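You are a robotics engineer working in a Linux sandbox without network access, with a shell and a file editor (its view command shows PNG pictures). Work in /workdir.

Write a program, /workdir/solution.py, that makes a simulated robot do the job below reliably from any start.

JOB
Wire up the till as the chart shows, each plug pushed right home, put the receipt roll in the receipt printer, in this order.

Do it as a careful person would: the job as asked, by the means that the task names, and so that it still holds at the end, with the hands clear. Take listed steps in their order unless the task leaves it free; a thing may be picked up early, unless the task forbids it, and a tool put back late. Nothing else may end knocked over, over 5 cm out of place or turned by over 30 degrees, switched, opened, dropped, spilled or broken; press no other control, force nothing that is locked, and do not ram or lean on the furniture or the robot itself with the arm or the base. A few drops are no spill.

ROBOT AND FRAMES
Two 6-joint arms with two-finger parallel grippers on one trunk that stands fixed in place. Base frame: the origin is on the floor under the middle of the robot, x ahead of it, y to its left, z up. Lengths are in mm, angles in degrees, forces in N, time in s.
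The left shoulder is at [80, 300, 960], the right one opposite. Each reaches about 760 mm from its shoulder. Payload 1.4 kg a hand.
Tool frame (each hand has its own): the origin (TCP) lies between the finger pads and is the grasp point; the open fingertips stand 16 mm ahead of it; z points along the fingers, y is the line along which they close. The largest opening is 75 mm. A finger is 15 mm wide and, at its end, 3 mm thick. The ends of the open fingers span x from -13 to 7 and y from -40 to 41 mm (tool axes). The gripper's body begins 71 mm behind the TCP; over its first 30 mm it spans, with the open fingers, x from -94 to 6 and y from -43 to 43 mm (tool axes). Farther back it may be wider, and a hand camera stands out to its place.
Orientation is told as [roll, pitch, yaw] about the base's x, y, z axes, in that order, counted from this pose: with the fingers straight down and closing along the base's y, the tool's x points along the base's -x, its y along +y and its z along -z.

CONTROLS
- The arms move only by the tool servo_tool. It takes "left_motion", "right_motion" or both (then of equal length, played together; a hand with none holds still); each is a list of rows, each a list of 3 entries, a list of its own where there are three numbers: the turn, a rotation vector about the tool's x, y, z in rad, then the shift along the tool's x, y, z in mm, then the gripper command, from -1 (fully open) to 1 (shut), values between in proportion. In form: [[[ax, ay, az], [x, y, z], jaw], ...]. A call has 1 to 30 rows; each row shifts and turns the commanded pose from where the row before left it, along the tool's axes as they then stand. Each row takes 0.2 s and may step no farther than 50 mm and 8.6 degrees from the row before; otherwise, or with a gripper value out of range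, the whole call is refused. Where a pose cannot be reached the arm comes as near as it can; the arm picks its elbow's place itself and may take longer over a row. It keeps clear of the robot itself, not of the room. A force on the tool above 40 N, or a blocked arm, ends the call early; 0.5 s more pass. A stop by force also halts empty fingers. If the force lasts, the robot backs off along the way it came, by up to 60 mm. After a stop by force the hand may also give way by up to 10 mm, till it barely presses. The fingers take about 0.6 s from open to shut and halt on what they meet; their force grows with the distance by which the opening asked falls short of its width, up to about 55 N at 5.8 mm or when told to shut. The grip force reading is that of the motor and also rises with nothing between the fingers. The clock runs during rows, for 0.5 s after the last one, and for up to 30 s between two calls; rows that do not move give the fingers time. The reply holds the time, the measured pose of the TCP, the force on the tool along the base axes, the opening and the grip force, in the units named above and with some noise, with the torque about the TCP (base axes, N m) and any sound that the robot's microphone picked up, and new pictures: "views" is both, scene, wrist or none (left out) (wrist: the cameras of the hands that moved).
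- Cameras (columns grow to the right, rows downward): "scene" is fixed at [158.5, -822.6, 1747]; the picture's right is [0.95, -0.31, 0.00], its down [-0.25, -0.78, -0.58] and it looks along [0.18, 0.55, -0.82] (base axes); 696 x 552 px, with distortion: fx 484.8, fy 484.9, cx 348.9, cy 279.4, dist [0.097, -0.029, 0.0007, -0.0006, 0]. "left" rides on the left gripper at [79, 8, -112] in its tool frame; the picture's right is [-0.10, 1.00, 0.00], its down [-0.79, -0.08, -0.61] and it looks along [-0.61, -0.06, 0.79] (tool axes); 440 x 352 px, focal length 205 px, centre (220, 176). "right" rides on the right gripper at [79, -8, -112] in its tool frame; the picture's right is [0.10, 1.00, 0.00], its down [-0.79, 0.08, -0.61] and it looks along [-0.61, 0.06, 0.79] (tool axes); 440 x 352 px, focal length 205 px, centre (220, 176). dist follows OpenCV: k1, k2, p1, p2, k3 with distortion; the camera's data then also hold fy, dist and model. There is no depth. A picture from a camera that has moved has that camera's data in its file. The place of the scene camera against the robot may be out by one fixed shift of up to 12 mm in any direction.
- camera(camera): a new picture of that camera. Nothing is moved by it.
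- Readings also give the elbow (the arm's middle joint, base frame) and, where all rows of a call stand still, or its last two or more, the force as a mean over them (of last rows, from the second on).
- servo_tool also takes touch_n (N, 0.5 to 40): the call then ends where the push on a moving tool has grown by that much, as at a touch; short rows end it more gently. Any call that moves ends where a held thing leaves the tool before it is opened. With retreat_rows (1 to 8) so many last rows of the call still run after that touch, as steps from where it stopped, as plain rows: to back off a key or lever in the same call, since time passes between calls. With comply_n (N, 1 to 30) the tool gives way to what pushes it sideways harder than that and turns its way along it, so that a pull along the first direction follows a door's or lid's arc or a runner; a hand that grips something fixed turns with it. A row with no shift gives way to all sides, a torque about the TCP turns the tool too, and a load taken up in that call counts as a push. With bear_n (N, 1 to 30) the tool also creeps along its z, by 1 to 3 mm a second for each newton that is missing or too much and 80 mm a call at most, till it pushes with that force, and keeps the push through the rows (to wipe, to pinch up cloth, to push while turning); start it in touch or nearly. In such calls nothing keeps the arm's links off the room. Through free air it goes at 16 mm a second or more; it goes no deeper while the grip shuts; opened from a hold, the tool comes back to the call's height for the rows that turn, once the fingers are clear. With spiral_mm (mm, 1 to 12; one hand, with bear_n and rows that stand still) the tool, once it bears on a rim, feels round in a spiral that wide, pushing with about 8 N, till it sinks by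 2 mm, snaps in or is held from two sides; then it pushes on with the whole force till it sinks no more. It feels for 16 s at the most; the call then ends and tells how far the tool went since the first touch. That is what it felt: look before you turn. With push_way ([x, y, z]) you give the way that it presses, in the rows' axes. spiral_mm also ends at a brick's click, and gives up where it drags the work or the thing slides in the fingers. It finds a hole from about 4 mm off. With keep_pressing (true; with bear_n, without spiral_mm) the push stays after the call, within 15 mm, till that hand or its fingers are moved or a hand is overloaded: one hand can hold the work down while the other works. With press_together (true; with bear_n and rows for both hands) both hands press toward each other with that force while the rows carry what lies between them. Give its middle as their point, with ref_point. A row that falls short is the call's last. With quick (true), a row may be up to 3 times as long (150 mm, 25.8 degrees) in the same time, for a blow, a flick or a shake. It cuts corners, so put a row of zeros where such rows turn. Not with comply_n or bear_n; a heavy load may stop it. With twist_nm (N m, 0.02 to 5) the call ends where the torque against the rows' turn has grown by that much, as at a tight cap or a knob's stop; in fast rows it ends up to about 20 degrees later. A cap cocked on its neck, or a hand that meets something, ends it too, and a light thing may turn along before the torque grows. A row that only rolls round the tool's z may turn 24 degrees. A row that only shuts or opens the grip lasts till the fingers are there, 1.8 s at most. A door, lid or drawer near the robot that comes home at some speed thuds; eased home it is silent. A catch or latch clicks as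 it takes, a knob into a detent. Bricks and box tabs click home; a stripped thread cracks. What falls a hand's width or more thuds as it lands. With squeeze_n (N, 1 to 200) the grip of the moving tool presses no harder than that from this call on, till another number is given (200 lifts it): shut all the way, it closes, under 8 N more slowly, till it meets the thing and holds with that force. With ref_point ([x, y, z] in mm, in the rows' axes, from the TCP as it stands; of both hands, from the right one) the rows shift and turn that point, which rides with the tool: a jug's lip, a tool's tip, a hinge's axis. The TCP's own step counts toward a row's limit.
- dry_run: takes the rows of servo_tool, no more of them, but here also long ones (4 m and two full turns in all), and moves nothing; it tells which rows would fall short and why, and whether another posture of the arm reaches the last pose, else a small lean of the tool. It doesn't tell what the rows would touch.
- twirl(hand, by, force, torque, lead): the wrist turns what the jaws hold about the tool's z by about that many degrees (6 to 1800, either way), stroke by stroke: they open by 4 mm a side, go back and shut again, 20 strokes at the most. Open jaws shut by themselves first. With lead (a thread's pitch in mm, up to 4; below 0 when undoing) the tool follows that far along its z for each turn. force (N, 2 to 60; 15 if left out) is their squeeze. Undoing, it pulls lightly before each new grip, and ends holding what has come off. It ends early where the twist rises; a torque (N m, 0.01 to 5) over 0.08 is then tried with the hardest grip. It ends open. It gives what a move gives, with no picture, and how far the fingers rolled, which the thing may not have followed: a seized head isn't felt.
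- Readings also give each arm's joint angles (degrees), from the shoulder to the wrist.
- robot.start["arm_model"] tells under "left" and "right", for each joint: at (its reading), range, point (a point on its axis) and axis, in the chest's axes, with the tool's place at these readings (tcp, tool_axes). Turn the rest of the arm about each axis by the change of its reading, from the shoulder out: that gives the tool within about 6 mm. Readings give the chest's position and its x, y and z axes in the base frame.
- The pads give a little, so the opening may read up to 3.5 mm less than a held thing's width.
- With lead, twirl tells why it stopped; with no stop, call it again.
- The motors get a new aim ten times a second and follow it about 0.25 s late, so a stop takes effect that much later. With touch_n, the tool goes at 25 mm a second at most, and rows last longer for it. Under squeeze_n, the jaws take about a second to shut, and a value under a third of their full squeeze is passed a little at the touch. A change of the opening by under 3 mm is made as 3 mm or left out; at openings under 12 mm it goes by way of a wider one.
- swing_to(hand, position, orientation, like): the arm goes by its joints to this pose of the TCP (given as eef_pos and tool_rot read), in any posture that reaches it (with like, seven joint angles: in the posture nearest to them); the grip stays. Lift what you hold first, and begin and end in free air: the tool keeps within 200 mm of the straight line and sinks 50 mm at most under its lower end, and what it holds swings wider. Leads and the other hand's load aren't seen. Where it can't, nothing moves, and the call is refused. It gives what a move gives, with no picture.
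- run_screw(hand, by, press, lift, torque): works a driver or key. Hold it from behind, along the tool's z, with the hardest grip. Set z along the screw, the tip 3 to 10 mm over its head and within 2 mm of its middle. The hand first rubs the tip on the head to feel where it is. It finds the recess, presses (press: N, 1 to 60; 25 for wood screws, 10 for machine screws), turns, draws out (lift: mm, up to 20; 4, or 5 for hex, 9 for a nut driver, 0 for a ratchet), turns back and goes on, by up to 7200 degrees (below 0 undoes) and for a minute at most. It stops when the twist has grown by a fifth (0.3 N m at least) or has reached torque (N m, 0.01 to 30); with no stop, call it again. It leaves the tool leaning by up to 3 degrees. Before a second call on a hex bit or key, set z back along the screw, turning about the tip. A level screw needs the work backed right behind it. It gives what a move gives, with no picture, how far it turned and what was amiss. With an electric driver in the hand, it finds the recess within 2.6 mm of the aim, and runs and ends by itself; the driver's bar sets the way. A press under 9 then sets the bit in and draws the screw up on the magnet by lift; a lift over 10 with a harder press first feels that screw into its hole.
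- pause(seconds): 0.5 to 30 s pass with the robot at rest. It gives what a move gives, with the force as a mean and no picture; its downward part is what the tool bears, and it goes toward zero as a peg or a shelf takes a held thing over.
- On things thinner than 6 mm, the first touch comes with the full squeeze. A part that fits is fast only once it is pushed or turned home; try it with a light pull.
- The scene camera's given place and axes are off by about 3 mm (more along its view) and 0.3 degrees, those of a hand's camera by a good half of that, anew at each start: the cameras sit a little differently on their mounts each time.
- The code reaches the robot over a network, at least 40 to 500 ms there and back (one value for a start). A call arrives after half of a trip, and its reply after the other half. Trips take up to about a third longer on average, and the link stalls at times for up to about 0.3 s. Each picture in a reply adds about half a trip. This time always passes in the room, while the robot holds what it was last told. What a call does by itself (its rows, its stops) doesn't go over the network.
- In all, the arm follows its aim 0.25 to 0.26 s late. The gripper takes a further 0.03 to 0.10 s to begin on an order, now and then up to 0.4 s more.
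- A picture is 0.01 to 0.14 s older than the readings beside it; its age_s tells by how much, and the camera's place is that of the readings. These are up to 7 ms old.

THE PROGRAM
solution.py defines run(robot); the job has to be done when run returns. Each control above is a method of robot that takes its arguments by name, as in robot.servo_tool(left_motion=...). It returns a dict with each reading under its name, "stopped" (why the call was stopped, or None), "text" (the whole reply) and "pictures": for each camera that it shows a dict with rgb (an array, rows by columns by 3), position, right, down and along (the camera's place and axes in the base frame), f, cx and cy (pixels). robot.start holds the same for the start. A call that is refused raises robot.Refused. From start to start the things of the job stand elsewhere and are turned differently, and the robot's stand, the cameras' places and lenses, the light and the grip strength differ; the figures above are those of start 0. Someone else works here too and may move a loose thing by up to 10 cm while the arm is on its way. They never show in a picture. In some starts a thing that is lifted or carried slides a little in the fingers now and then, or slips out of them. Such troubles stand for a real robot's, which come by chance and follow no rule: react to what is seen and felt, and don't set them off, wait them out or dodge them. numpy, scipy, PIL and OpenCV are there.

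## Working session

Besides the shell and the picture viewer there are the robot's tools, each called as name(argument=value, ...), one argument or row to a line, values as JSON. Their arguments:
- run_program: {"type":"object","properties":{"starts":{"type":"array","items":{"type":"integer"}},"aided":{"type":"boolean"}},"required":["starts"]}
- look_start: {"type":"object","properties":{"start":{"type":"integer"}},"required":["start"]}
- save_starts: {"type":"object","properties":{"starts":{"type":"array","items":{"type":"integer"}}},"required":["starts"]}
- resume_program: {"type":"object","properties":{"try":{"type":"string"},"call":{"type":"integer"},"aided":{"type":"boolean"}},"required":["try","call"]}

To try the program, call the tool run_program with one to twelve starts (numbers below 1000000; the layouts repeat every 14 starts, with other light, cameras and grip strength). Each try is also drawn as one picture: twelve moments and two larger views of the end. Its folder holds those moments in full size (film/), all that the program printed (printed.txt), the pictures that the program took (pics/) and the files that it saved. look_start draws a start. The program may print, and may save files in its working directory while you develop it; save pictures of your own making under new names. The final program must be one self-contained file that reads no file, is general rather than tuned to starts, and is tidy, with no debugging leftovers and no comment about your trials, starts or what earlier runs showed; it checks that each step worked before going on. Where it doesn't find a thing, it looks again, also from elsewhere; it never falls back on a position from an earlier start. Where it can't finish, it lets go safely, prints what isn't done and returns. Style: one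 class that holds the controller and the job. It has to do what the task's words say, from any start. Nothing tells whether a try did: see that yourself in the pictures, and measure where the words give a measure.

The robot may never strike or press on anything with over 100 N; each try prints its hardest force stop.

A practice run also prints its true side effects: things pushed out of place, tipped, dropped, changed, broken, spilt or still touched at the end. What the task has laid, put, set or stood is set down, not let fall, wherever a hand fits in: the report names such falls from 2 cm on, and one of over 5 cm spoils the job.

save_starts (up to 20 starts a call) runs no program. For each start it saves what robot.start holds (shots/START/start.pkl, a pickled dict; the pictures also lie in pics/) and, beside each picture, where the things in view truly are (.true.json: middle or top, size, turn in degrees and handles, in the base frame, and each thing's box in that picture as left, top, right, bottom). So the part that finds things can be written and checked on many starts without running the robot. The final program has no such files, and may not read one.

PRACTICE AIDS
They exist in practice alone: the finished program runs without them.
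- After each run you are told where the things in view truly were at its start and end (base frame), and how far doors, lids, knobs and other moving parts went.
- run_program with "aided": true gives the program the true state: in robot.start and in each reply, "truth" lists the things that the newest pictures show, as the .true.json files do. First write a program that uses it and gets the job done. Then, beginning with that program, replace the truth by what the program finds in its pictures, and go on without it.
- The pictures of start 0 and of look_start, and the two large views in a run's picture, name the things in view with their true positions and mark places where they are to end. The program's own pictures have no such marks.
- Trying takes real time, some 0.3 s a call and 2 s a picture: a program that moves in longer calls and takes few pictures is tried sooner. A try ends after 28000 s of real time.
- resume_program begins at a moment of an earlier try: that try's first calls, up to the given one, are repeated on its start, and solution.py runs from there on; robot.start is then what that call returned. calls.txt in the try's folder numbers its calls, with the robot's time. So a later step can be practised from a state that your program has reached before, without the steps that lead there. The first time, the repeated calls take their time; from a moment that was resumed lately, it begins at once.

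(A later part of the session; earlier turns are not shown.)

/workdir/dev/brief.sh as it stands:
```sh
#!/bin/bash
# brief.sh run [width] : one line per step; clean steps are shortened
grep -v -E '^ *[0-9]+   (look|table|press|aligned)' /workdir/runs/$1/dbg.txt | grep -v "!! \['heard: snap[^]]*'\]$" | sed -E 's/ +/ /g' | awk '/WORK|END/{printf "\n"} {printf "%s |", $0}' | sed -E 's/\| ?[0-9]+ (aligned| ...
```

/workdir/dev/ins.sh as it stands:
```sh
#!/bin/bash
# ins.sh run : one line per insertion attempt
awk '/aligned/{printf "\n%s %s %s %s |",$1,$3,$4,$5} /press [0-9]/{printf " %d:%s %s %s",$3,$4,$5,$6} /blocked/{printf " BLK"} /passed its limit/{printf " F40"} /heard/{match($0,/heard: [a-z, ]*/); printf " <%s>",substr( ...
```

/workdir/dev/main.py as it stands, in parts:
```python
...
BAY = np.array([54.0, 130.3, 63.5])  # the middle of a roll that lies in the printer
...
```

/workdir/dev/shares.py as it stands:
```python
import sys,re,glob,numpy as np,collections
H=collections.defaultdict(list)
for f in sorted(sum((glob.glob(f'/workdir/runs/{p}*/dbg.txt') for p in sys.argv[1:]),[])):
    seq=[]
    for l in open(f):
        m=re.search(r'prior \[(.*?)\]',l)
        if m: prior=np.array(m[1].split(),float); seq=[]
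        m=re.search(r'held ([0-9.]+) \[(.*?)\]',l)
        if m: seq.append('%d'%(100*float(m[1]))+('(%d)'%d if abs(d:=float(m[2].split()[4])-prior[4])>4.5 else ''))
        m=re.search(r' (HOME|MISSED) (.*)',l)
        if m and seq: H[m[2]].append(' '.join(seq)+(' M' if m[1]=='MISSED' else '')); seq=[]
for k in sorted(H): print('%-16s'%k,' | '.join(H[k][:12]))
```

run_program(
  starts=[140,141,142,143,144,145,152,153],
)

```text
start 140: the program ran to its end; ended at 1034 s after 375 calls; force stops 1, the hardest at 40 N; side effects: none; picture: runs/021_start140/film.png
truly, at the start (base frame, mm): white lead middle [470.0, 142.0, 744.0]; white plug middle [459.0, -31.0, 746.0], turned 177.0 degrees; white plug middle [472.0, 316.0, 747.0], turned 1.0 degrees; yellow lead middle [490.0, 69.0, 745.0]; yellow plug middle [512.0, -102.0, 747.0], turned -178.0 degrees; yellow plug middle [442.0, 237.0, 748.0], turned 21.0 degrees; red lead middle [463.0, -346.0, 743.0]; red plug middle [449.0, -171.0, 747.0], turned 4.0 degrees; red plug middle [476.0, -521.0, 747.0], turned -176.0 degrees; green lead middle [369.0, -476.0, 743.0]; green plug middle [369.0, -302.0, 745.0], turned 0.0 degrees; green plug middle [369.0, -649.0, 745.0], turned 180.0 degrees; blue lead middle [521.0, -382.0, 743.0]; blue plug middle [521.0, -208.0, 745.0], turned 0.0 degrees; blue plug middle [521.0, -555.0, 745.0], turned 180.0 degrees; receipt roll middle [500.0, 225.0, 769.0], turned 0.0 degrees
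truly, at the end (base frame, mm): white lead middle [461.0, 18.0, 797.0]; white plug middle [529.0, -100.0, 843.0], turned -91.0 degrees; white plug middle [528.0, 134.0, 770.0], turned -88.0 degrees; yellow lead middle [451.0, -73.0, 796.0]; yellow plug middle [530.0, 30.0, 780.0], turned -90.0 degrees; yellow plug middle [531.0, -150.0, 843.0], turned -90.0 degrees; red lead middle [436.0, -222.0, 791.0]; red plug middle [531.0, -200.0, 843.0], turned -90.0 degrees; red plug middle [529.0, -260.0, 779.0], turned -90.0 degrees; green lead middle [448.0, -315.0, 788.0]; green plug middle [528.0, -250.0, 844.0], turned -90.0 degrees; green plug middle [528.0, -405.0, 780.0], turned -90.0 degrees; blue lead middle [465.0, -397.0, 787.0]; blue plug middle [529.0, -300.0, 843.0], turned -90.0 degrees; blue plug middle [529.0, -515.0, 780.0], turned -90.0 degrees; receipt roll middle [602.0, 31.0, 804.0], turned -3.0 degrees
The till is wired up and the roll is in the printer.

start 141: the program ran to its end; ended at 1073 s after 378 calls; force stops 0; side effects: none; picture: runs/021_start141/film.png
truly, at the start (base frame, mm): white lead middle [345.0, 136.0, 743.0]; white plug middle [312.0, -35.0, 746.0], turned 169.0 degrees; white plug middle [377.0, 306.0, 746.0], turned -11.0 degrees; yellow lead middle [419.0, 135.0, 744.0]; yellow plug middle [408.0, -43.0, 747.0], turned 173.0 degrees; yellow plug middle [450.0, 305.0, 747.0], turned -7.0 degrees; red lead middle [416.0, -395.0, 743.0]; red plug middle [417.0, -226.0, 747.0], turned -11.0 degrees; red plug middle [426.0, -567.0, 747.0], turned 177.0 degrees; green lead middle [305.0, -370.0, 743.0]; green plug middle [303.0, -197.0, 745.0], turned 1.0 degrees; green plug middle [307.0,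 -544.0, 745.0], turned -179.0 degrees; blue lead middle [450.0, -496.0, 745.0]; blue plug middle [438.0, -330.0, 746.0], turned -8.0 degrees; blue plug middle [454.0, -661.0, 745.0], turned 167.0 degrees; receipt roll middle [450.0, 225.0, 769.0], turned 0.0 degrees
truly, at the end (base frame, mm): white lead middle [412.0, 18.0, 797.0]; white plug middle [479.0, -100.0, 843.0], turned -90.0 degrees; white plug middle [479.0, 135.0, 770.0], turned -90.0 degrees; yellow lead middle [396.0, -53.0, 797.0]; yellow plug middle [481.0, 30.0, 780.0], turned -90.0 degrees; yellow plug middle [481.0, -150.0, 843.0], turned -90.0 degrees; red lead middle [387.0, -222.0, 792.0]; red plug middle [481.0, -200.0, 843.0], turned -90.0 degrees; red plug middle [481.0, -260.0, 780.0], turned -90.0 degrees; green lead middle [398.0, -316.0, 786.0]; green plug middle [479.0, -250.0, 843.0], turned -90.0 degrees; green plug middle [478.0, -405.0, 780.0], turned -90.0 degrees; blue lead middle [413.0, -398.0, 789.0]; blue plug middle [478.0, -300.0, 843.0], turned -90.0 degrees; blue plug middle [478.0, -515.0, 780.0], turned -90.0 degrees; receipt roll middle [548.0, 29.0, 804.0], turned 0.0 degrees
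The till is wired up and the roll is in the printer.

start 142: the program ran to its end; ended at 2804 s after 990 calls; force stops 1, the hardest at 40 N; side effects: till lead green a on the floor; till lead green b on the floor; picture: runs/021_start142/film.png
truly, at the start (base frame, mm): white lead middle [327.0, 206.0, 743.0]; white plug middle [347.0, 33.0, 746.0], turned -173.0 degrees; white plug middle [307.0, 378.0, 746.0], turned 7.0 degrees; yellow lead middle [419.0, 111.0, 743.0]; yellow plug middle [445.0, -62.0, 747.0], turned -171.0 degrees; yellow plug middle [393.0, 285.0, 747.0], turned 8.0 degrees; red lead middle [469.0, -342.0, 743.0]; red plug middle [459.0, -167.0, 747.0], turned 3.0 degrees; red plug middle [479.0, -517.0, 747.0], turned -177.0 degrees; green lead middle [313.0, -277.0, 743.0]; green plug middle [310.0, -103.0, 745.0], turned 1.0 degrees; green plug middle [316.0, -450.0, 745.0], turned -179.0 degrees; blue lead middle [415.0, -340.0, 743.0]; blue plug middle [393.0, -168.0, 745.0], turned 7.0 degrees; blue plug middle [437.0, -512.0, 745.0], turned -173.0 degrees; receipt roll middle [450.0, 325.0, 769.0], turned 0.0 degrees
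truly, at the end (base frame, mm): white lead middle [412.0, 119.0, 796.0]; white plug middle [478.0, 0.0, 842.0], turned -91.0 degrees; yellow lead middle [397.0, 46.0, 796.0]; yellow plug middle [481.0, -50.0, 843.0], turned -90.0 degrees; yellow plug middle [481.0, 130.0, 780.0], turned -90.0 degrees; red lead middle [388.0, -120.0, 796.0]; red plug middle [481.0, -160.0, 780.0], turned -90.0 degrees; red plug middle [481.0, -100.0, 843.0], turned -90.0 degrees; green lead middle [312.0, -53.0, 12.0]; green plug middle [245.0, -211.0, 9.0], turned -31.0 degrees; green plug middle [343.0, 118.0, 6.0], turned 172.0 degrees; blue lead middle [414.0, -298.0, 788.0]; blue plug middle [479.0, -200.0, 843.0], turned -90.0 degrees; blue plug middle [478.0, -415.0, 780.0], turned -90.0 degrees; receipt roll middle [450.0, 325.0, 769.0], turned 0.0 degrees; receipt printer top [550.0, 130.0, 780.0], turned -90.0 degrees
Not done: no plug is home in the card reader socket; no plug is home in the till CARDS socket; the roll is not in the printer.

start 143: the program ran to its end; ended at 1275 s after 455 calls; force stops 2, the hardest at 40 N; side effects: none; picture: runs/021_start143/film.png
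truly, at the start (base frame, mm): white lead middle [395.0, 59.0, 743.0]; white plug middle [404.0, -112.0, 746.0], turned 177.0 degrees; white plug middle [395.0, 229.0, 747.0], turned -9.0 degrees; yellow lead middle [382.0, 196.0, 743.0]; yellow plug middle [390.0, 20.0, 748.0], turned -179.0 degrees; yellow plug middle [357.0, 371.0, 747.0], turned 10.0 degrees; red lead middle [443.0, -370.0, 743.0]; red plug middle [447.0, -195.0, 747.0], turned -1.0 degrees; red plug middle [439.0, -546.0, 747.0], turned 179.0 degrees; green lead middle [310.0, -366.0, 743.0]; green plug middle [325.0, -194.0, 745.0], turned -5.0 degrees; green plug middle [294.0, -539.0, 745.0], turned 175.0 degrees; blue lead middle [350.0, -282.0, 743.0]; blue plug middle [320.0, -110.0, 745.0], turned 5.0 degrees; blue plug middle [350.0, -455.0, 745.0], turned -175.0 degrees; receipt roll middle [450.0, 325.0, 769.0], turned 0.0 degrees
truly, at the end (base frame, mm): white lead middle [414.0, 113.0, 802.0]; white plug middle [479.0, 0.0, 843.0], turned -158.0 degrees; white plug middle [479.0, 235.0, 770.0], turned 91.0 degrees; yellow lead middle [401.0, 53.0, 787.0]; yellow plug middle [478.0, 131.0, 780.0], turned -93.0 degrees; red lead middle [387.0, -121.0, 792.0]; red plug middle [480.0, -160.0, 780.0], turned -90.0 degrees; green lead middle [398.0, -216.0, 788.0]; green plug middle [478.0, -150.0, 844.0], turned -90.0 degrees; green plug middle [478.0, -305.0, 780.0], turned -90.0 degrees; blue lead middle [407.0, -302.0, 796.0]; blue plug middle [478.0, -200.0, 844.0], turned -90.0 degrees; receipt roll middle [552.0, 131.0, 804.0], turned 0.0 degrees; receipt printer top [550.0, 130.0, 780.0], turned -90.0 degrees
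The till is wired up and the roll is in the printer.

start 144: the program ran to its end; ended at 1788 s after 579 calls; force stops 1, the hardest at 40 N; side effects: none; picture: runs/021_start144/film.png
truly, at the start (base frame, mm): white lead middle [378.0, 143.0, 743.0]; white plug middle [376.0, -31.0, 746.0], turned 179.0 degrees; white plug middle [380.0, 317.0, 746.0], turned -1.0 degrees; yellow lead middle [530.0, 190.0, 743.0]; yellow plug middle [511.0, 13.0, 747.0], turned 178.0 degrees; yellow plug middle [523.0, 363.0, 747.0], turned -2.0 degrees; red lead middle [495.0, -411.0, 743.0]; red plug middle [512.0, -237.0, 747.0], turned -6.0 degrees; red plug middle [478.0, -586.0, 747.0], turned 174.0 degrees; green lead middle [358.0, -284.0, 743.0]; green plug middle [352.0, -110.0, 745.0], turned 2.0 degrees; green plug middle [364.0, -457.0, 745.0], turned -178.0 degrees; blue lead middle [435.0, -314.0, 743.0]; blue plug middle [440.0, -140.0, 745.0], turned -2.0 degrees; blue plug middle [430.0, -487.0, 745.0], turned 178.0 degrees; receipt roll middle [500.0, 275.0, 769.0], turned 0.0 degrees
truly, at the end (base frame, mm): white lead middle [462.0, 68.0, 797.0]; white plug middle [529.0, -50.0, 843.0], turned -90.0 degrees; white plug middle [529.0, 185.0, 770.0], turned -89.0 degrees; yellow lead middle [459.0, -35.0, 785.0]; yellow plug middle [530.0, -100.0, 843.0], turned -91.0 degrees; yellow plug middle [530.0, 80.0, 780.0], turned -90.0 degrees; red lead middle [437.0, -172.0, 791.0]; red plug middle [531.0, -150.0, 843.0], turned -90.0 degrees; red plug middle [531.0, -210.0, 780.0], turned -90.0 degrees; green lead middle [452.0, -259.0, 787.0]; green plug middle [528.0, -200.0, 844.0], turned -89.0 degrees; green plug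 middle [528.0, -355.0, 780.0], turned -90.0 degrees; blue lead middle [464.0, -348.0, 789.0]; blue plug middle [529.0, -250.0, 843.0], turned -90.0 degrees; blue plug middle [529.0, -465.0, 780.0], turned -90.0 degrees; receipt roll middle [602.0, 81.0, 804.0], turned 0.0 degrees
The till is wired up and the roll is in the printer.

start 145: the program ran to its end; ended at 1207 s after 479 calls; force stops 2, the hardest at 40 N; side effects: none; picture: runs/021_start145/film.png
truly, at the start (base frame, mm): white lead middle [315.0, 7.0, 743.0]; white plug middle [318.0, -167.0, 746.0], turned -179.0 degrees; white plug middle [311.0, 181.0, 746.0], turned 1.0 degrees; yellow lead middle [408.0, 86.0, 743.0]; yellow plug middle [438.0, -87.0, 747.0], turned -170.0 degrees; yellow plug middle [379.0, 259.0, 747.0], turned 10.0 degrees; red lead middle [429.0, -407.0, 744.0]; red plug middle [400.0, -234.0, 747.0], turned 9.0 degrees; red plug middle [454.0, -580.0, 747.0], turned -174.0 degrees; green lead middle [309.0, -409.0, 743.0]; green plug middle [296.0, -236.0, 745.0], turned 4.0 degrees; green plug middle [322.0, -582.0, 745.0], turned -176.0 degrees; blue lead middle [433.0, -424.0, 743.0]; blue plug middle [464.0, -253.0, 745.0], turned -10.0 degrees; blue plug middle [401.0, -594.0, 745.0], turned 169.0 degrees; receipt roll middle [450.0, 225.0, 769.0], turned 0.0 degrees
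truly, at the end (base frame, mm): white lead middle [242.0, 138.0, 642.0]; white plug middle [332.0, 130.0, 746.0], turned -108.0 degrees; yellow lead middle [399.0, -71.0, 800.0]; yellow plug middle [480.0, 30.0, 780.0], turned -90.0 degrees; yellow plug middle [480.0, -149.0, 843.0], turned -92.0 degrees; red lead middle [387.0, -221.0, 792.0]; red plug middle [481.0, -200.0, 843.0], turned -90.0 degrees; red plug middle [481.0, -260.0, 780.0], turned -90.0 degrees; green lead middle [397.0, -318.0, 788.0]; green plug middle [478.0, -250.0, 843.0], turned -90.0 degrees; green plug middle [478.0, -405.0, 780.0], turned -90.0 degrees; blue lead middle [414.0, -398.0, 788.0]; blue plug middle [479.0, -300.0, 843.0], turned -90.0 degrees; blue plug middle [478.0, -515.0, 780.0], turned -90.0 degrees; receipt roll middle [450.0, 225.0, 769.0], turned 0.0 degrees; receipt printer top [550.0, 30.0, 780.0], turned -90.0 degrees
Not done: no plug is home in the power supply socket; no plug is home in the till POWER socket; the roll is not in the printer.

start 152: the program ran to its end; ended at 1031 s after 393 calls; force stops 1, the hardest at 40 N; side effects: none; picture: runs/021_start152/film.png
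truly, at the start (base frame, mm): white lead middle [329.0, 200.0, 743.0]; white plug middle [340.0, 26.0, 746.0], turned -176.0 degrees; white plug middle [318.0, 373.0, 746.0], turned 4.0 degrees; yellow lead middle [440.0, 90.0, 743.0]; yellow plug middle [465.0, -84.0, 747.0], turned -172.0 degrees; yellow plug middle [416.0, 264.0, 747.0], turned 8.0 degrees; red lead middle [378.0, -210.0, 744.0]; red plug middle [402.0, -35.0, 747.0], turned -6.0 degrees; red plug middle [356.0, -385.0, 747.0], turned 176.0 degrees; green lead middle [432.0, -371.0, 744.0]; green plug middle [467.0, -200.0, 745.0], turned -2.0 degrees; green plug middle [375.0, -535.0, 745.0], turned 164.0 degrees; blue lead middle [406.0, -269.0, 743.0]; blue plug middle [365.0, -108.0, 745.0], turned 2.0 degrees; blue plug middle [448.0, -428.0, 745.0], turned -178.0 degrees; receipt roll middle [450.0, 375.0, 769.0], turned 0.0 degrees
truly, at the end (base frame, mm): white lead middle [413.0, 168.0, 795.0]; white plug middle [479.0, 50.0, 843.0], turned -90.0 degrees; white plug middle [479.0, 285.0, 769.0], turned -89.0 degrees; yellow lead middle [397.0, 96.0, 795.0]; yellow plug middle [480.0, 0.0, 843.0], turned -90.0 degrees; yellow plug middle [480.0, 180.0, 780.0], turned -90.0 degrees; red lead middle [387.0, -72.0, 791.0]; red plug middle [481.0, -50.0, 843.0], turned -90.0 degrees; red plug middle [480.0, -110.0, 780.0], turned -90.0 degrees; green lead middle [396.0, -168.0, 790.0]; green plug middle [478.0, -101.0, 844.0], turned -89.0 degrees; green plug middle [478.0, -255.0, 780.0], turned -90.0 degrees; blue lead middle [413.0, -248.0, 790.0]; blue plug middle [478.0, -150.0, 844.0], turned -90.0 degrees; blue plug middle [479.0, -365.0, 780.0], turned -90.0 degrees; receipt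 roll middle [553.0, 179.0, 804.0], turned 0.0 degrees
The till is wired up and the roll is in the printer.

start 153: the program ran to its end; ended at 1146 s after 396 calls; force stops 0; side effects: none; picture: runs/021_start153/film.png
truly, at the start (base frame, mm): white lead middle [317.0, 158.0, 743.0]; white plug middle [302.0, -15.0, 746.0], turned 175.0 degrees; white plug middle [332.0, 331.0, 746.0], turned -5.0 degrees; yellow lead middle [469.0, -22.0, 743.0]; yellow plug middle [468.0, -197.0, 747.0], turned 180.0 degrees; yellow plug middle [470.0, 154.0, 747.0], turned 0.0 degrees; red lead middle [463.0, -409.0, 743.0]; red plug middle [432.0, -237.0, 747.0], turned 10.0 degrees; red plug middle [494.0, -582.0, 747.0], turned -170.0 degrees; green lead middle [329.0, -297.0, 743.0]; green plug middle [313.0, -124.0, 745.0], turned 5.0 degrees; green plug middle [344.0, -469.0, 745.0], turned -175.0 degrees; blue lead middle [368.0, -380.0, 743.0]; blue plug middle [368.0, -207.0, 745.0], turned 0.0 degrees; blue plug middle [368.0, -553.0, 745.0], turned 180.0 degrees; receipt roll middle [450.0, 275.0, 769.0], turned 0.0 degrees
truly, at the end (base frame, mm): white lead middle [413.0, 68.0, 796.0]; white plug middle [479.0, -50.0, 843.0], turned -90.0 degrees; white plug middle [479.0, 185.0, 770.0], turned -90.0 degrees; yellow lead middle [398.0, -5.0, 794.0]; yellow plug middle [480.0, 80.0, 780.0], turned -90.0 degrees; yellow plug middle [480.0, -100.0, 843.0], turned -90.0 degrees; red lead middle [388.0, -172.0, 792.0]; red plug middle [480.0, -210.0, 780.0], turned -90.0 degrees; red plug middle [480.0, -150.0, 843.0], turned -90.0 degrees; green lead middle [398.0, -266.0, 787.0]; green plug middle [479.0, -200.0, 843.0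], turned -90.0 degrees; green plug middle [478.0, -355.0, 780.0], turned -90.0 degrees; blue lead middle [413.0, -348.0, 788.0]; blue plug middle [479.0, -250.0, 843.0], turned -90.0 degrees; blue plug middle [479.0, -465.0, 780.0], turned -90.0 degrees; receipt roll middle [552.0, 79.0, 804.0], turned 0.0 degrees
The till is wired up and the roll is in the printer.
```

```bash
cd /workdir && cat > dev/odd.sh <<'E'
#!/bin/bash
# odd.sh run [width] [lines]: only the steps that were not clean
/workdir/dev/brief.sh $1 ${2:-190} | sed -E 's/LAY \(([^)]*)\) \[[^]]*\]/LAY \1/' | grep -v -E 'w1[0-9.]+ +([0-9]+ LAY [^A-Z]*)?HOME( [0-9]+ SHIFT [^A-Z]*)?( \|)? *$' | grep -v -E '^$|BAY ok [0-9.]+ \|$' | head -${3:-30}
E
chmod +x dev/odd.sh; for r in 140 141 143 152 153; do echo "== $r"; dev/odd.sh 021_start$r; done
```

```text
== 140
 23 SHIFT (-83 -0 7/-87) 0 |
 23 printer : r yellow (-33 -0 6/-87) (t20 l-18 k180 r22 s0 u0) w15.9 30 SB there is no place for |
 65 PRINTER : l yellow (-210 299 7/73) (t20 l0 k180 r22 s0 u4.5) w14.8 |
 263 scanner : r blue (-24 -456 6/-89) (t0 l18 k0 r12 s0 u0) w17.1 |
 375 END 1033.90 real 691 cpu 117 {'printer': 1} |
== 141
 75 power supply : l white (-115 406 6/77)R-17 (t20 l-10 k0 r22 s0 u4.5) w11.3 88 SHIFT (-109 407 6/72) 0 |
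 88 power supply : l white (-109 407 6/72)R-17 (t35 l-10 k0 r22 s0 u4.5) 90 SB lies tipped |
 90 power supply : l white (-114 408 7/75) (t43 l0 k0 r22 s1 u0) w12.0 97 LAY -175 6 6/-90 113 !! ["left : row 1 (row 1: the arm can't take that pose from this posture; sh
 120 POWER : l white (-179 15 6/-70)R14 (t20 l10 k0 r22 s0 u4.5) w11.8 |
 191 DRAWER : r red (-133 -422 7/-74)  w15.1 212 !! ["right : row 1 (row 1: the arm can't take that pose from this posture; short by 0.0 mm and 3.0 degrees)"] HOME |
 218 card reader : r green (-188 -446 6/-88)  w15.8 225 LAY -135 -556 6/-90 241 !! ["right : row 1 (row 1: the arm can't take that pose from this posture; short by 0.0 mm 
 269 scanner : r blue (-42 -568 6/-89) (t43 l0 k12 r22 s-7 u0) w15.8 277 LAY -135 -666 6/-90 292 !! ["right : row 1 (row 1: the arm can't take that pose from this posture;
 298 SCANNER : r blue (-133 -633 6/-53)  w15.7 M HOME |
 378 END 1072.80 real 695 cpu 104 {'power supply': 2} |
== 143
 55 PRINTER : r yellow (-145 -135 7/-83) (t20 l0 k180 r22 s0 u4.5) w15.0 |
 95 power supply : l white (-112 37 7/63)R-18 (t20 l-18 k0 r22 s0 u4.5) w11.7 109 SHIFT None None 109 SHIFT (-195 211 6/67) 0 |
 109 power supply : l white (-148 61 7/67)R-13 (t0 l-10 k0 r22 s0 u4.5) w12.0 119 !! ['heard: pop'] out 2.90 0.82 out inf 0.15 out inf 0.05 out inf 0.16 |
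 218 drawer : r red (-56 -544 7/-91) (t20 l0 k0 r22 s0 u0) w15.0 |
 234 drawer : r red (-68 -544 7/-91) (t48.5 l0 k12 r22 s-7 u0) w15.2 241 LAY -110 -424 7/-90 259 !! ['stopped in row 9 (right hand): the arm was blocked (hand on somethin
 332 CARDS : r green (-151 -557 6/-72)  w15.8 351 !! ["right : row 1 (row 1: the arm can't take that pose from this posture; short by 0.0 mm and 3.0 degrees)"] HOME |
 387 SCANNER : r blue (-134 -657 6/-75)  w15.8 HOME out 2.11 1.00 |
 455 END 1275.10 real 856 cpu 109 {'power supply': 1} |
== 152
 23 printer : l yellow (-78 214 6/97) (t43 l0 k-12 r22 s1 u0) w15.2 31 LAY -175 -99 7/-90 47 !! ["left : row 1 (row 1: the arm can't take that pose from this posture; shor
 76 power supply : l white (-181 327 6/93) (t43 l0 k-12 r22 s-3 u0) w11.9 83 LAY -175 6 6/-90 99 !! ["left : row 1 (row 1: the arm can't take that pose from this posture;
 235 scanner : r blue (-45 -495 6/-62) (t43 l0 k12 r22 s-7 u0) w15.8 242 LAY -135 -666 6/-90 257 !! ['stopped in row 12 (right hand): the arm was blocked (hand on somethi
 393 END 1031.40 real 703 cpu 64 {'scanner': 1} |
== 153
 21 SHIFT (-70 -113 7/-89) 0 |
 21 printer : l yellow (-26 -143 7/-89) (t35 l18 k20 r12 s0 u0) w15.5 |
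 67 PRINTER : l yellow (-157 -103 7/-119) (t43 l0 k0 r12 s-7 u0) w15.1 M HOME |
 298 SCANNER : r blue (-142 -668 6/-72)  w15.8 M M HOME |
 364 roll (-44 325 29/-1) w56.9 374 !! ['stopped in row 8 (left hand): the held thing left the tool; the commanded pose is now the measured one'] 374 SB the roll slipped out of the fingers |
 396 END 1145.50 real 748 cpu 88 {'roll': 1} |
```

```bash
cd /workdir && for r in 142 144 145; do echo "== $r"; dev/odd.sh 021_start$r 210 26; done
```

```text
== 142
 74 power supply : l white (-186 380 6/95)R-16 (t20 l-10 k0 r22 s0 u4.5) w11.9 87 SHIFT (-188 381 6/94) 0 |
 87 power supply : l white (-188 381 7/94)R-17 (t20 l-10 k0 r22 s0 u4.5) w11.7 |
 156 drawer : r red (-35 -168 7/93) (t20 l-18 k0 r22 s0 u0) w15.2 |
 199 DRAWER : r red (-199 -405 7/-92)  w15.4 207 !! ['heard: thud', 'stopped in row 1 (right hand): the force on the tool passed its limit at 40 N (the readings are from after the stop); the commanded pose is n
 214 DRAWER : r red (-143 -411 7/-88)  w15.0 HOME 257 SB no green plug is within reach 279 SB no green plug is within reach 301 SB no green plug is within reach 323 SB no green plug is within reach 345 SB no gr
 910 SCANNER : r blue (-144 -673 6/-78)  w15.6 M M M HOME |
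 990 END 2803.40 real 1461 cpu 314 {'power supply': 1, 'DRAWER': 1, 'card reader': 15, 'CARDS': 15} |
== 144
 21 SHIFT (-123 414 7/86) 0 |
 21 printer : l yellow (-23 414 6/86) (t20 l0 k0 r22 s0 u0) w15.0 36 SHIFT None None 36 SHIFT (-112 428 7/92) 0 |
 36 printer : l yellow (-137 428 7/122) (t35 l0 k-20 r22 s0 u0) w15.1 |
 77 PRINTER : l yellow (-126 363 7/78)  w15.1 M M HOME |
 155 POWER : l white (-214 19 6/-85)  w12.0 M HOME |
 248 card reader : r green (-184 -408 6/-89)R10 (t20 l10 k0 r22 s0 u4.5) w15.6 |
 293 CARDS : r green (-140 -554 6/-70)R-14 (t20 l-10 k0 r22 s0 u4.5) w15.7 308 SHIFT (-143 -552 5/-89) 0 |
 308 CARDS : r green (-143 -552 5/-89)R10 (t20 l10 k0 r22 s0 u4.5) w15.7 |
 323 CARDS : r green (-144 -550 6/-88)R11 (t43 l9 k0 r12 s1 u4.5) w15.5 M M M M M M 426 SB did not go into the CARDS socket |
 432 CARDS : r green (-187 -521 6/-76)  434 SB lies tipped |
 434 CARDS : r green (-186 -525 8/-76)R35 (t43 l19 k12 r12 s-7 u0) 444 SB the fingers missed |
 448 CARDS : r green (-16 -305 40/0) (t43 l0 k-12 r22 s-3 u0) 454 !! ['stopped in row 8 (right hand): the force on the tool passed its limit at 40 N (the readings are from after the stop); the commanded pose is
 462 CARDS : r green (-179 -525 6/-70) (t43 l0 k0 r22 s-7 u0) 464 SB lies tipped |
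 579 END 1787.90 real 1104 cpu 116 {'printer': 1, 'CARDS': 8, 'green': 1} |
== 145
 21 printer : l yellow (-56 17 6/-82)  w15.0 30 LAY -155 370 7/90 M HOME 62 SHIFT (-134 403 7/80) 0 |
 62 PRINTER : l yellow (-134 403 6/80) (t20 l0 k0 r22 s0 u0) w15.1 |
 75 PRINTER : l yellow (-132 403 6/81) (t43 l0 k0 r22 s-7 u0) w15.1 92 SB a pose is out of reach 99 !! ['stopped in row 7 (left hand): the force on the tool passed its limit at 40 N (the readings are from after
 144 power supply : r white (-183 281 6/91) (t43 l0 k-12 r22 s-3 u0) w11.9 154 LAY -175 6 6/-90 M M M M M M 240 SB did not go into the power supply socket |
 248 power supply : l white (-163 230 6/1)  249 !! ["left : row 10 (row 10: the arm would meet the robot's body; short by 4.0 mm and 0.0 degrees)"] 250 SB the arm was stopped (out of reach) |
 250 power supply : l white (-69 232 15/-0)  254 SB is not where it was |
 254 power supply : l white (-163 230 6/1) (t43 l0 k-12 r22 s-3 u0) 255 !! ["left : row 11 (row 11: the arm would meet the robot's body; short by 23.0 mm and 0.0 degrees)"] 256 SB the arm was stopped (out of re
 256 power supply : l white (-163 230 6/1) (t43 l0 k0 r12 s-7 u0) 257 !! ["left : row 6 (row 6: the arm would meet the robot's body; short by 23.0 mm and 0.0 degrees)"] 258 SB the arm was stopped (out of reach)
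 258 power supply : l white (-163 230 6/1) (t43 l0 k12 r22 s-3 u0) 259 !! ["left : row 5 (row 5: the arm would meet the robot's body; short by 4.0 mm and 0.0 degrees)"] 260 SB the arm was stopped (out of reach)
 260 power supply : l white (-163 230 6/1)  261 !! ["left : row 6 (row 6: the arm would meet the robot's body; short by 22.0 mm and 0.0 degrees)"] 262 SB the arm was stopped (out of reach) |
 262 power supply : l white (-163 230 6/1) (t35 l0 k0 r22 s-3 u0) 263 !! ["left : row 5 (row 5: the arm would meet the robot's body; short by 5.0 mm and 0.0 degrees)"] 264 SB the arm was stopped (out of reach) 
 264 power supply : l white (-163 230 6/1) (t48.5 l0 k0 r22 s-7 u0) 265 !! ["left : row 6 (row 6: the arm would meet the robot's body; short by 18.0 mm and 1.0 degrees)"] 266 SB the arm was stopped (out of reac
 266 power supply : l white (-163 230 6/1)  267 !! ["left : row 4 (row 4: the arm would meet the robot's body; short by 22.0 mm and 0.0 degrees)"] 268 SB the arm was stopped (out of reach) |
 268 power supply : l white (-163 230 6/1) (t43 l0 k0 r22 s1 u0) 269 !! ["left : row 4 (row 4: the arm would meet the robot's body; short by 23.0 mm and 0.0 degrees)"] 270 SB the arm was stopped (out of reach) 
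 270 power supply : l white (-163 230 6/1) (t43 l0 k0 r12 s-7 u0) 271 !! ["left : row 4 (row 4: the arm would meet the robot's body; short by 22.0 mm and 0.0 degrees)"] 272 SB the arm was stopped (out of reach)
 272 power supply : l white (-163 230 6/1) (t48.5 l0 k0 r22 s-3 u0) 273 !! ["left : row 4 (row 4: the arm would meet the robot's body; short by 16.0 mm and 0.0 degrees)"] 274 SB the arm was stopped (out of reac
 274 power supply : l white (-163 230 6/1)  275 !! ["left : row 4 (row 4: the arm would meet the robot's body; short by 22.0 mm and 0.0 degrees)"] 276 SB the arm was stopped (out of reach) |
 276 POWER : l white (-163 230 6/1)  277 !! ["left : row 4 (row 4: the arm would meet the robot's body; short by 21.0 mm and 0.0 degrees)"] 278 SB the arm was stopped (out of reach) |
 278 POWER : l white (-163 230 6/1)  279 !! ["left : row 4 (row 4: the arm would meet the robot's body; short by 22.0 mm and 0.0 degrees)"] 280 SB the arm was stopped (out of reach) |
 280 POWER : l white (-163 230 6/1)  281 !! ["left : row 4 (row 4: the arm would meet the robot's body; short by 23.0 mm and 0.0 degrees)"] 282 SB the arm was stopped (out of reach) |
 282 POWER : l white (-163 230 6/1) (t43 l0 k0 r22 s-7 u0) 283 !! ["left : row 3 (row 3: the arm would meet the robot's body; short by 4.0 mm and 0.0 degrees)"] 284 SB the arm was stopped (out of reach) |
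 284 POWER : l white (-163 230 6/1)  285 !! ["left : row 4 (row 4: the arm would meet the robot's body; short by 22.0 mm and 0.0 degrees)"] 286 SB the arm was stopped (out of reach) |
 286 POWER : l white (-163 230 6/1) (t43 l0 k0 r22 s-7 u0) 287 !! ["left : row 3 (row 3: the arm would meet the robot's body; short by 4.0 mm and 0.0 degrees)"] 288 SB the arm was stopped (out of reach) |
 288 POWER : l white (-163 230 6/1) (t43 l0 k0 r22 s-7 u0) 289 !! ["left : row 4 (row 4: the arm would meet the robot's body; short by 22.0 mm and 0.0 degrees)"] 290 SB the arm was stopped (out of reach) |
 290 POWER : l white (-163 230 6/1) (t43 l0 k0 r12 s-3 u0) 291 !! ["left : row 4 (row 4: the arm would meet the robot's body; short by 23.0 mm and 0.0 degrees)"] 292 SB the arm was stopped (out of reach) |
 292 POWER : l white (-163 230 6/1) (t43 l0 k0 r22 s-7 u0) 293 !! ["left : row 3 (row 3: the arm would meet the robot's body; short by 4.0 mm and 0.0 degrees)"] 294 SB the arm was stopped (out of reach) |
```

```bash
cd /workdir && grep -E ' out |pop' runs/021_start140/dbg.txt | cut -c1-60 | tr '\n' ';'; echo; grep -E ' out |pop' runs/021_start143/dbg.txt | cut -c1-60 | tr '\n' ';'; echo; for r in 140 143; do dev/ins.sh 021_start$r 190; done; python dev/shares.py 021
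```

```text
  63   out receipt printer -0.15 1.00; 100   out till PRINTER -0.92 1.00; 130   out power supply 0.54 1.00; 155   out till POWER 0.53 0.74; 182   out cash drawer 3.18 1.00; 205   out till DRAWER -0.68 1.00; 233   out card reader 0.21 1.00; 261   out till CARDS -0.98 1.00; 303   out scanner -0.34 0.80; 329   out till SCANNER -0.38 0.98; 332   out power supply 1.13 0.97; 334   out receipt printer 0.06 1.00; 337   out till POWER 0.16 0.95; 339   out till PRINTER -0.33 1.00; 341   out till DRAWER -0.15 1.00; 343   out till CARDS -0.28 1.00; 345   out cash drawer 1.74 1.00; 347   out till SCANNER -0.79 1.00; 349   out card reader -0.44 1.00; 351   out scanner 0.15 0.98;
  52   out receipt printer -0.38 1.00;  93   out till PRINTER -0.72 1.00; 119 !! ['heard: pop']; 123   out receipt printer 2.90 0.82; 125   out till PRINTER inf 0.15; 127   out till PRINTER inf 0.05; 130   out till PRINTER inf 0.16; 156   out till PRINTER -0.95 1.00; 186   out power supply -0.67 0.96; 215   out till POWER 0.91 0.49; 280   out cash drawer 0.56 0.89; 303   out till DRAWER -0.89 1.00; 330   out card reader 0.27 1.00; 351 !! ["right hand out of reach, approached as far as the ; 355   out till CARDS -1.16 1.00; 385   out scanner 0.83 0.94; 410   out till SCANNER -0.09 0.94; 413   out power supply -0.44 0.97; 415   out receipt printer 2.11 1.00; 417   out till POWER 0.41 0.65; 419   out till PRINTER 1.30 1.00; 422   out till DRAWER -0.26 1.00; 424   out till CARDS -0.29 0.98; 426   out cash drawer 0.08 1.00; 428   out till SCANNER -1.03 1.00; 430   out card reader -0.10 1.00; 432   out scanner 1.54 0.95;

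57 [5.2 0.4 0.8] | 8:[7.4 -0.2 0.4] 15:[10.7 0.0 0.5] <snap> 21:[15.9 -0.3 0.4] HOME receipt printer
94 [3.6 -0.8 0.9] | 8:[7.3 -0.9 0.8] 15:[9.2 -1.0 0.8] <snap> 21:[13.6 -1.0 1.1] HOME till PRINTER
124 [0.7 0.1 0.5] | 8:[1.3 0.1 0.5] 15:[3.5 0.2 0.5] <snap> 21:[8.0 0.4 0.6] HOME power supply
149 [2.5 0.4 0.7] | 8:[3.5 0.4 0.7] 15:[6.2 0.6 0.6] <snap> 21:[10.4 0.3 0.9] HOME till POWER
176 [2.1 -0.4 0.6] | 8:[6.2 -0.2 0.7] 15:[7.9 -0.3 0.7] F40 <snap> 21:[11.7 -0.6 1.4] HOME cash drawer
199 [3.9 -0.4 0.5] | 8:[6.3 -0.3 0.0] 15:[9.7 -0.6 0.5] <snap> 21:[14.7 -0.5 0.5] HOME till DRAWER
227 [2.6 0.3 0.3] | 8:[3.0 0.3 0.1] 15:[5.0 0.5 0.4] <snap> 21:[10.3 0.4 0.4] HOME card reader
255 [2.8 -0.7 1.6] | 8:[3.7 0.3 1.5] 15:[6.1 -0.4 1.6] <snap> 21:[10.5 0.1 1.4] HOME till CARDS
297 [0.7 0.2 0.0] | 8:[1.9 0.5 -0.4] 15:[3.8 0.7 0.2] <snap> 21:[8.6 0.5 0.1] HOME scanner 
323 [1.8 0.5 0.3] | 8:[3.2 0.1 0.2] 15:[4.8 -0.1 0.5] <snap> 21:[10.1 -0.0 0.5] HOME till SCANNER


46 [3.3 0.5 1.1] | 8:[7.9 0.5 0.9] 15:[9.5 1.1 0.7] <snap> 21:[14.4 1.2 0.4] HOME receipt printer
87 [5.4 1.4 0.1] | 8:[7.5 1.1 -0.0] 15:[11.4 0.7 0.2] <snap> 21:[16.3 1.1 0.3] HOME till PRINTER <pop>
150 [3.3 -0.8 0.4] | 8:[5.6 -0.5 0.1] 15:[9.8 0.1 0.3] <snap> 21:[14.6 -0.4 0.6] HOME till PRINTER
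180 [2.7 0.4 0.9] | 8:[4.2 0.1 0.5] 15:[6.7 0.7 1.0] <snap> 21:[10.8 0.4 0.6] HOME power supply
209 [2.0 1.7 0.6] | 8:[3.2 1.4 0.8] 15:[5.5 1.4 0.8] <snap> 21:[9.8 1.6 0.7] HOME till POWER
253 [2.8 -0.8 0.6] | 8:[5.5 -0.8 0.6] 15:[7.2 -0.5 0.7] 21:[8.3 -0.3 0.7] 25:[8.9 -0.4 0.7] 28:[9.6 -0.4 0.3] BLK 29:[10.7 -1.1 3.2] F40 30:[10.0 -0.7 1.9] F40 31:[11.4 -1.4 2.8] MISSED cash
274 [2.3 -0.6 1.1] | 8:[5.6 -0.4 0.9] 15:[7.2 -0.5 0.7] <snap> 21:[12.1 -0.8 1.0] HOME cash drawer
297 [4.6 -0.5 0.6] | 8:[6.3 -0.3 0.3] 15:[10.5 -0.4 0.7] <snap> 21:[14.9 -0.4 0.7] HOME till DRAWER
324 [2.2 0.1 0.2] | 8:[2.8 0.3 0.0] 15:[5.2 0.5 0.1] <snap> 21:[9.9 -0.3 0.2] HOME card reader
347 [2.8 0.7 0.6] | 8:[4.8 -0.2 0.7] 15:[7.0 -0.4 0.8] <snap> 21:[11.1 -0.1 0.6] HOME till CARDS
379 [1.4 -0.0 0.5] | 8:[1.8 -0.1 0.5] 15:[4.0 -0.4 0.6] <snap> 21:[8.7 -0.5 0.2] HOME scanner 
403 [2.4 0.6 0.8] | 8:[2.5 0.3 0.6] 15:[5.9 -0.0 2.3] 21:[6.8 -0.3 2.3] BLK <snap> 25:[11.0 -0.7 2.8] HOME till SCANNER

card reader      85 91 98 | 96 93 100 | 96 98 100 | 98 92 98 | 93 89 100 | 91 93 100 | 83 84 94
cash drawer      96(-5) 93(-5) 96(-5) | 86 85 85 | 85 83 85 | 96(-4) 91(-4) 89(-4) M | 82(6) 84(6) 82(6) | 87 85 79 | 87 87 87 | 88 83 81 | 85 91 90
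power supply     87 95 84 | 85 72 82 | 88 98 83 | 77 84 84 | 86 95 95 | 87 97 97 M | 90 90 90 M | 93 90 95 M | 90 95 95 M | 90 90 95 M | 88 90 90 M | 88 89 89
receipt printer  92 96 96 | 96 96 96 | 91 87 96 | 96 90 92 | 94 100 100 | 92 96 96 M | 98 96 96 | 92 96 96 | 89 91 96
scanner          84 60 89 | 89 84 91 | 84 87 93 | 93 91 89 | 73 75 98 | 79 77 88 | 85(-11) 81(-11) 81(-11) M | 78(-10) 79(-10) 79(-10) M | 83(-13) 79(-13) 74(-13) M | 71 71 71 | 89 81 89
till CARDS       81 91 96 | 94 96 91 | 88 96 98 | 86 82 86 M | 80(6) 79(6) 85(6) M | 72(7) 72(7) 81(7) M | 82(12) 80(12) 85(12) M | 81(14) 85(14) 76(14) M | 77(14) 52(14) 79(14) M | 91 94 100 | 95 93 93 | 81 98 98
till DRAWER      94 98 98 | 98 98 98 | 98 98 98 | 98 98 98 | 89 92 98 | 98 96 91 | 91 81 98 | 96 98 94
till POWER       92 78 65 | 82 55 45 | 68 54 62 | 63 61 61 | 66 55 55 M | 85 70 68 | 85 79 61 | 72 77 62
till PRINTER     90 90 90 | 98 98 98 | 98 100 96 | 75 78 87 | 94 98 98 | 96 96 96 M | 96 96 94 M | 96 96 96 | 92 96 96 | 96 98 98 | 62 63 60 M | 71 55 67
till SCANNER     64(-7) 87 79 | 81 89 82 M | 85 79 80 | 74(-7) 87(-7) 88(-7) M | 82 83 85 M | 85 79 87 M | 85 79 85 | 55(-12) 92(-5) 82(-5) | 71 77 61 | 67(-6) 93 80 | 65 67 73 | 75(-6) 92(-6) 75(-6) M
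```

```bash
cd /workdir && sed -n '/154 LAY/,/240 SETB/p' runs/021_start145/dbg.txt | grep -v -E 'press (8|15|-)' | cut -c1-135 | head -42; sed -n '/323 WORK/,/426 SETB/p' runs/021_start144/dbg.txt | grep -v -E 'press (8|15|-)'| cut -c1-135 | head -42
```

```text
 154 LAY (-175 6 6 / -90) [400, 0, -20, 45]
 159   look r marks 0 [-72.1 234.7 41.3 -0.4 -42.9 0.8] corr [-0.0 -0.1 -0.1] held 0.87 [5.3 0.3 -9.6 -0.1 -6.1 0.0]
 162   look r marks 0 [-44.5 233.1 31.8 -0.3 -40.4 0.4] corr [0.1 0.0 0.1] held 0.97 [5.3 0.3 -9.6 -0.1 -6.1 0.0]
 165   look r marks 0 [-32.6 236.5 43.8 0.4 -41.1 -0.2] corr [0.1 -0.1 -0.1] held 0.97 [5.3 0.3 -9.6 -0.1 -6.1 0.0]
 168   aligned [7.7 -0.7 1.4]
 171   press 21 [8.2 -0.3 0.4]
 171 MISSED power supply
 175   look r marks 0 [-70.0 230.7 27.5 -1.3 -42.3 0.5] corr [-0.1 0.1 0.1] held 0.90 [0.1 0.1 -9.2 -0.1 -2.8 0.0]
 178   look r marks 0 [-36.0 236.1 39.7 0.7 -44.3 -0.4] corr [-0.0 -0.1 -0.0] held 0.90 [0.1 0.1 -9.2 -0.1 -2.8 0.0]
 180   look r marks 0 [-29.8 234.8 40.9 -0.0 -44.2 0.3] corr [0.1 0.0 -0.0] held 0.90 [0.1 0.1 -9.2 -0.1 -2.8 0.0]
 181   aligned [2.8 0.5 -0.2]
 184   press 21 [2.8 0.2 -1.1]
 184 MISSED power supply
 187   look r marks 0 [-70.1 230.7 29.1 -1.3 -42.3 0.6] corr [0.1 0.2 0.4] held 0.93 [-1.6 -0.0 -8.9 -0.0 -1.7 0.1]
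 190   look r marks 0 [-35.6 234.7 38.5 0.5 -45.5 -0.6] corr [0.1 0.0 -0.0] held 0.90 [-1.6 -0.0 -8.9 -0.0 -1.7 0.1]
 193   look r marks 0 [-27.6 234.8 39.4 -0.2 -45.4 -0.0] corr [0.1 -0.0 0.1] held 0.95 [-1.6 -0.0 -8.9 -0.0 -1.7 0.1]
 197   aligned [1.4 0.7 1.0]
 200   press 21 [1.3 1.1 0.4]
 200 MISSED power supply
 203   look r marks 0 [-69.0 232.5 32.2 -1.4 -42.3 0.7] corr [0.0 0.0 0.0] held 0.90 [-2.4 -0.1 -8.6 0.1 -1.8 0.1]
 206   look r marks 0 [-34.0 236.0 39.3 -0.1 -45.2 0.0] corr [0.1 0.0 -0.0] held 0.95 [-2.4 -0.1 -8.6 0.1 -1.8 0.1]
 208   look r marks 0 [-26.3 234.5 39.4 -0.2 -45.5 -0.3] corr [0.1 -0.1 0.0] held 0.95 [-2.4 -0.1 -8.6 0.1 -1.8 0.1]
 209   aligned [0.7 0.1 -0.4]
 212   press 21 [0.3 0.6 -1.1]
 212 MISSED power supply
 215   look r marks 0 [-71.3 229.4 30.0 -1.3 -42.4 1.0] corr [-0.1 -0.0 0.0] held 0.90 [-3.0 -0.0 -8.5 0.1 -1.9 0.1]
 218   look r marks 0 [-32.8 237.6 39.7 0.6 -45.3 -0.4] corr [0.1 0.0 -0.0] held 0.90 [-3.0 -0.0 -8.5 0.1 -1.9 0.1]
 221   look r marks 0 [-26.9 233.6 37.8 -0.4 -45.3 0.2] corr [0.1 0.0 -0.0] held 0.95 [-3.0 -0.0 -8.5 0.1 -1.9 0.1]
 222   aligned [-0.1 -1.4 2.4]
 225   press 21 [-0.3 -1.0 1.9]
 225 MISSED power supply
 228   look r marks 0 [-68.5 231.5 29.5 -1.3 -42.4 0.7] corr [0.0 -0.0 0.1] held 0.88 [-2.4 0.0 -8.8 0.0 -1.7 0.1]
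 231   look r marks 0 [-35.0 236.4 39.2 0.4 -45.3 -0.3] corr [0.1 0.0 -0.0] held 0.90 [-2.4 0.0 -8.8 0.0 -1.7 0.1]
 234   look r marks 0 [-24.7 235.6 39.8 -0.4 -45.4 0.1] corr [0.1 0.0 -0.0] held 0.90 [-2.4 0.0 -8.8 0.0 -1.7 0.1]
 235   aligned [0.6 2.5 -0.6]
 238   press 21 [0.4 2.6 -1.5]
 238 MISSED power supply
 240 SETBACK power supply : a white plug did not go into the power supply socket [2.0, 11.9]
 323 WORK till CARDS : r green (-144 -550 6 / -88)R11 (t43 l9 k0 r12 s1 u4.5)
 325   look r marks 0 [-146.0 -527.0 87.6 11.7 -42.4 -95.7] corr [-0.0 0.1 -0.1]
 328   look r marks 0 [-143.6 -548.8 45.2 12.4 -42.5 -96.4] corr [-0.2 0.1 -0.2]
 330   picked w 15.50 prior [4.5 -0.0 -17.5 0.0 -4.1 -0.0]
 332   look r marks 6 [-69.2 -151.2 96.5 -0.1 -42.1 -0.1] corr [0.3 -0.5 0.1] held 0.86 [4.3 -0.6 -16.5 -0.1 -2.9 -0.2]
 334   look r marks 7 [-39.9 -148.7 118.2 0.4 -44.4 0.2] corr [-0.3 1.7 0.2] held 0.82 [4.3 -0.6 -16.5 -0.1 -2.9 -0.2]
 336   look r marks 7 [-31.7 -149.2 121.0 0.4 -44.2 -0.1] corr [0.1 0.3 0.2] held 0.86 [4.4 -0.6 -16.5 -0.1 -2.9 -0.2]
 341   aligned [0.7 -1.1 -1.3]
 344   press 21 [0.7 -1.0 -1.6]
 344 MISSED till CARDS
 347   look r marks 6 [-68.2 -150.9 98.8 -0.7 -42.1 0.3] corr [-0.1 -1.0 -0.7] held 0.80 [4.4 -0.4 -16.8 -0.2 2.1 -0.1]
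 350   look r marks 7 [-42.3 -146.2 118.8 0.3 -49.2 0.4] corr [-0.2 2.1 0.9] held 0.79 [4.5 -0.5 -16.7 -0.2 2.1 -0.1]
 353   look r marks 7 [-32.4 -148.1 121.3 0.3 -49.3 -0.1] corr [-0.0 0.2 0.1] held 0.85 [4.5 -0.5 -16.7 -0.2 2.1 -0.1]
 358   aligned [2.4 -0.8 2.6]
 361   press 21 [3.0 -0.7 1.9]
 361 MISSED till CARDS
 364   look r marks 6 [-65.5 -151.0 98.2 -0.9 -42.6 0.2] corr [0.2 -1.3 -0.6] held 0.72 [2.5 -0.6 -16.7 -0.1 3.8 -0.1]
 366   look r marks 7 [-40.4 -147.1 116.7 0.4 -50.5 -0.4] corr [-0.4 1.7 0.2] held 0.72 [2.6 -0.7 -16.6 -0.1 3.8 -0.1]
 369   look r marks 7 [-31.4 -146.3 122.3 0.3 -51.1 -0.0] corr [0.0 0.3 0.1] held 0.81 [2.6 -0.7 -16.7 -0.1 3.8 -0.1]
 374   aligned [-0.8 0.4 1.0]
 377   press 21 [-0.7 0.7 0.8]
 377 MISSED till CARDS
 380   look r marks 6 [-66.8 -151.4 100.9 -0.6 -42.9 0.1] corr [-0.1 -0.4 -0.4] held 0.82 [3.4 -0.4 -18.0 -0.1 7.9 0.0]
 383   look r marks 7 [-40.5 -147.0 120.4 0.5 -55.2 -0.3] corr [-0.1 1.0 0.2] held 0.80 [3.5 -0.5 -17.9 -0.1 7.9 0.0]
 386   look r marks 7 [-33.6 -148.7 120.2 0.0 -55.0 -0.1] corr [0.0 0.3 0.0] held 0.85 [3.5 -0.5 -17.9 -0.1 7.9 0.0]
 390   aligned [0.2 -1.6 -1.6]
 393   press 21 [0.3 -1.6 -2.0]
 393 MISSED till CARDS
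 396   look r marks 6 [-67.4 -152.2 99.9 -0.6 -42.2 0.3] corr [0.0 -1.3 -0.4] held 0.81 [3.0 -0.7 -17.0 -0.2 10.2 -0.0]
 399   look r marks 7 [-39.9 -147.7 120.5 0.4 -57.6 -0.2] corr [0.2 1.1 0.3] held 0.85 [3.0 -0.7 -17.1 -0.2 10.2 -0.0]
 402   look r marks 7 [-33.7 -148.5 121.3 0.6 -57.5 -0.4] corr [-0.2 0.4 -0.2] held 0.76 [3.0 -0.7 -17.1 -0.2 10.2 -0.0]
 407   aligned [1.1 -1.2 2.2]
 410   press 21 [2.3 -0.8 1.7]
 410 MISSED till CARDS
 413   look r marks 6 [-67.2 -151.6 100.1 -0.8 -42.2 0.4] corr [-0.2 -0.6 -0.2] held 0.77 [1.7 -0.7 -16.7 -0.1 10.3 -0.0]
 415   look r marks 7 [-42.4 -147.6 116.4 -0.4 -56.4 0.5] corr [0.0 0.7 0.1] held 0.52 [1.7 -0.7 -16.7 -0.1 10.3 -0.0]
 418   look r marks 7 [-31.2 -145.7 120.1 0.4 -57.5 -0.2] corr [0.0 0.0 0.1] held 0.79 [1.7 -0.7 -16.8 -0.1 10.3 -0.0]
 423   aligned [-1.7 0.8 -8.5]
 424 MISSED till CARDS
 426 SETBACK till CARDS : a green plug did not go into the till CARDS socket [25.9, 15.2]
```

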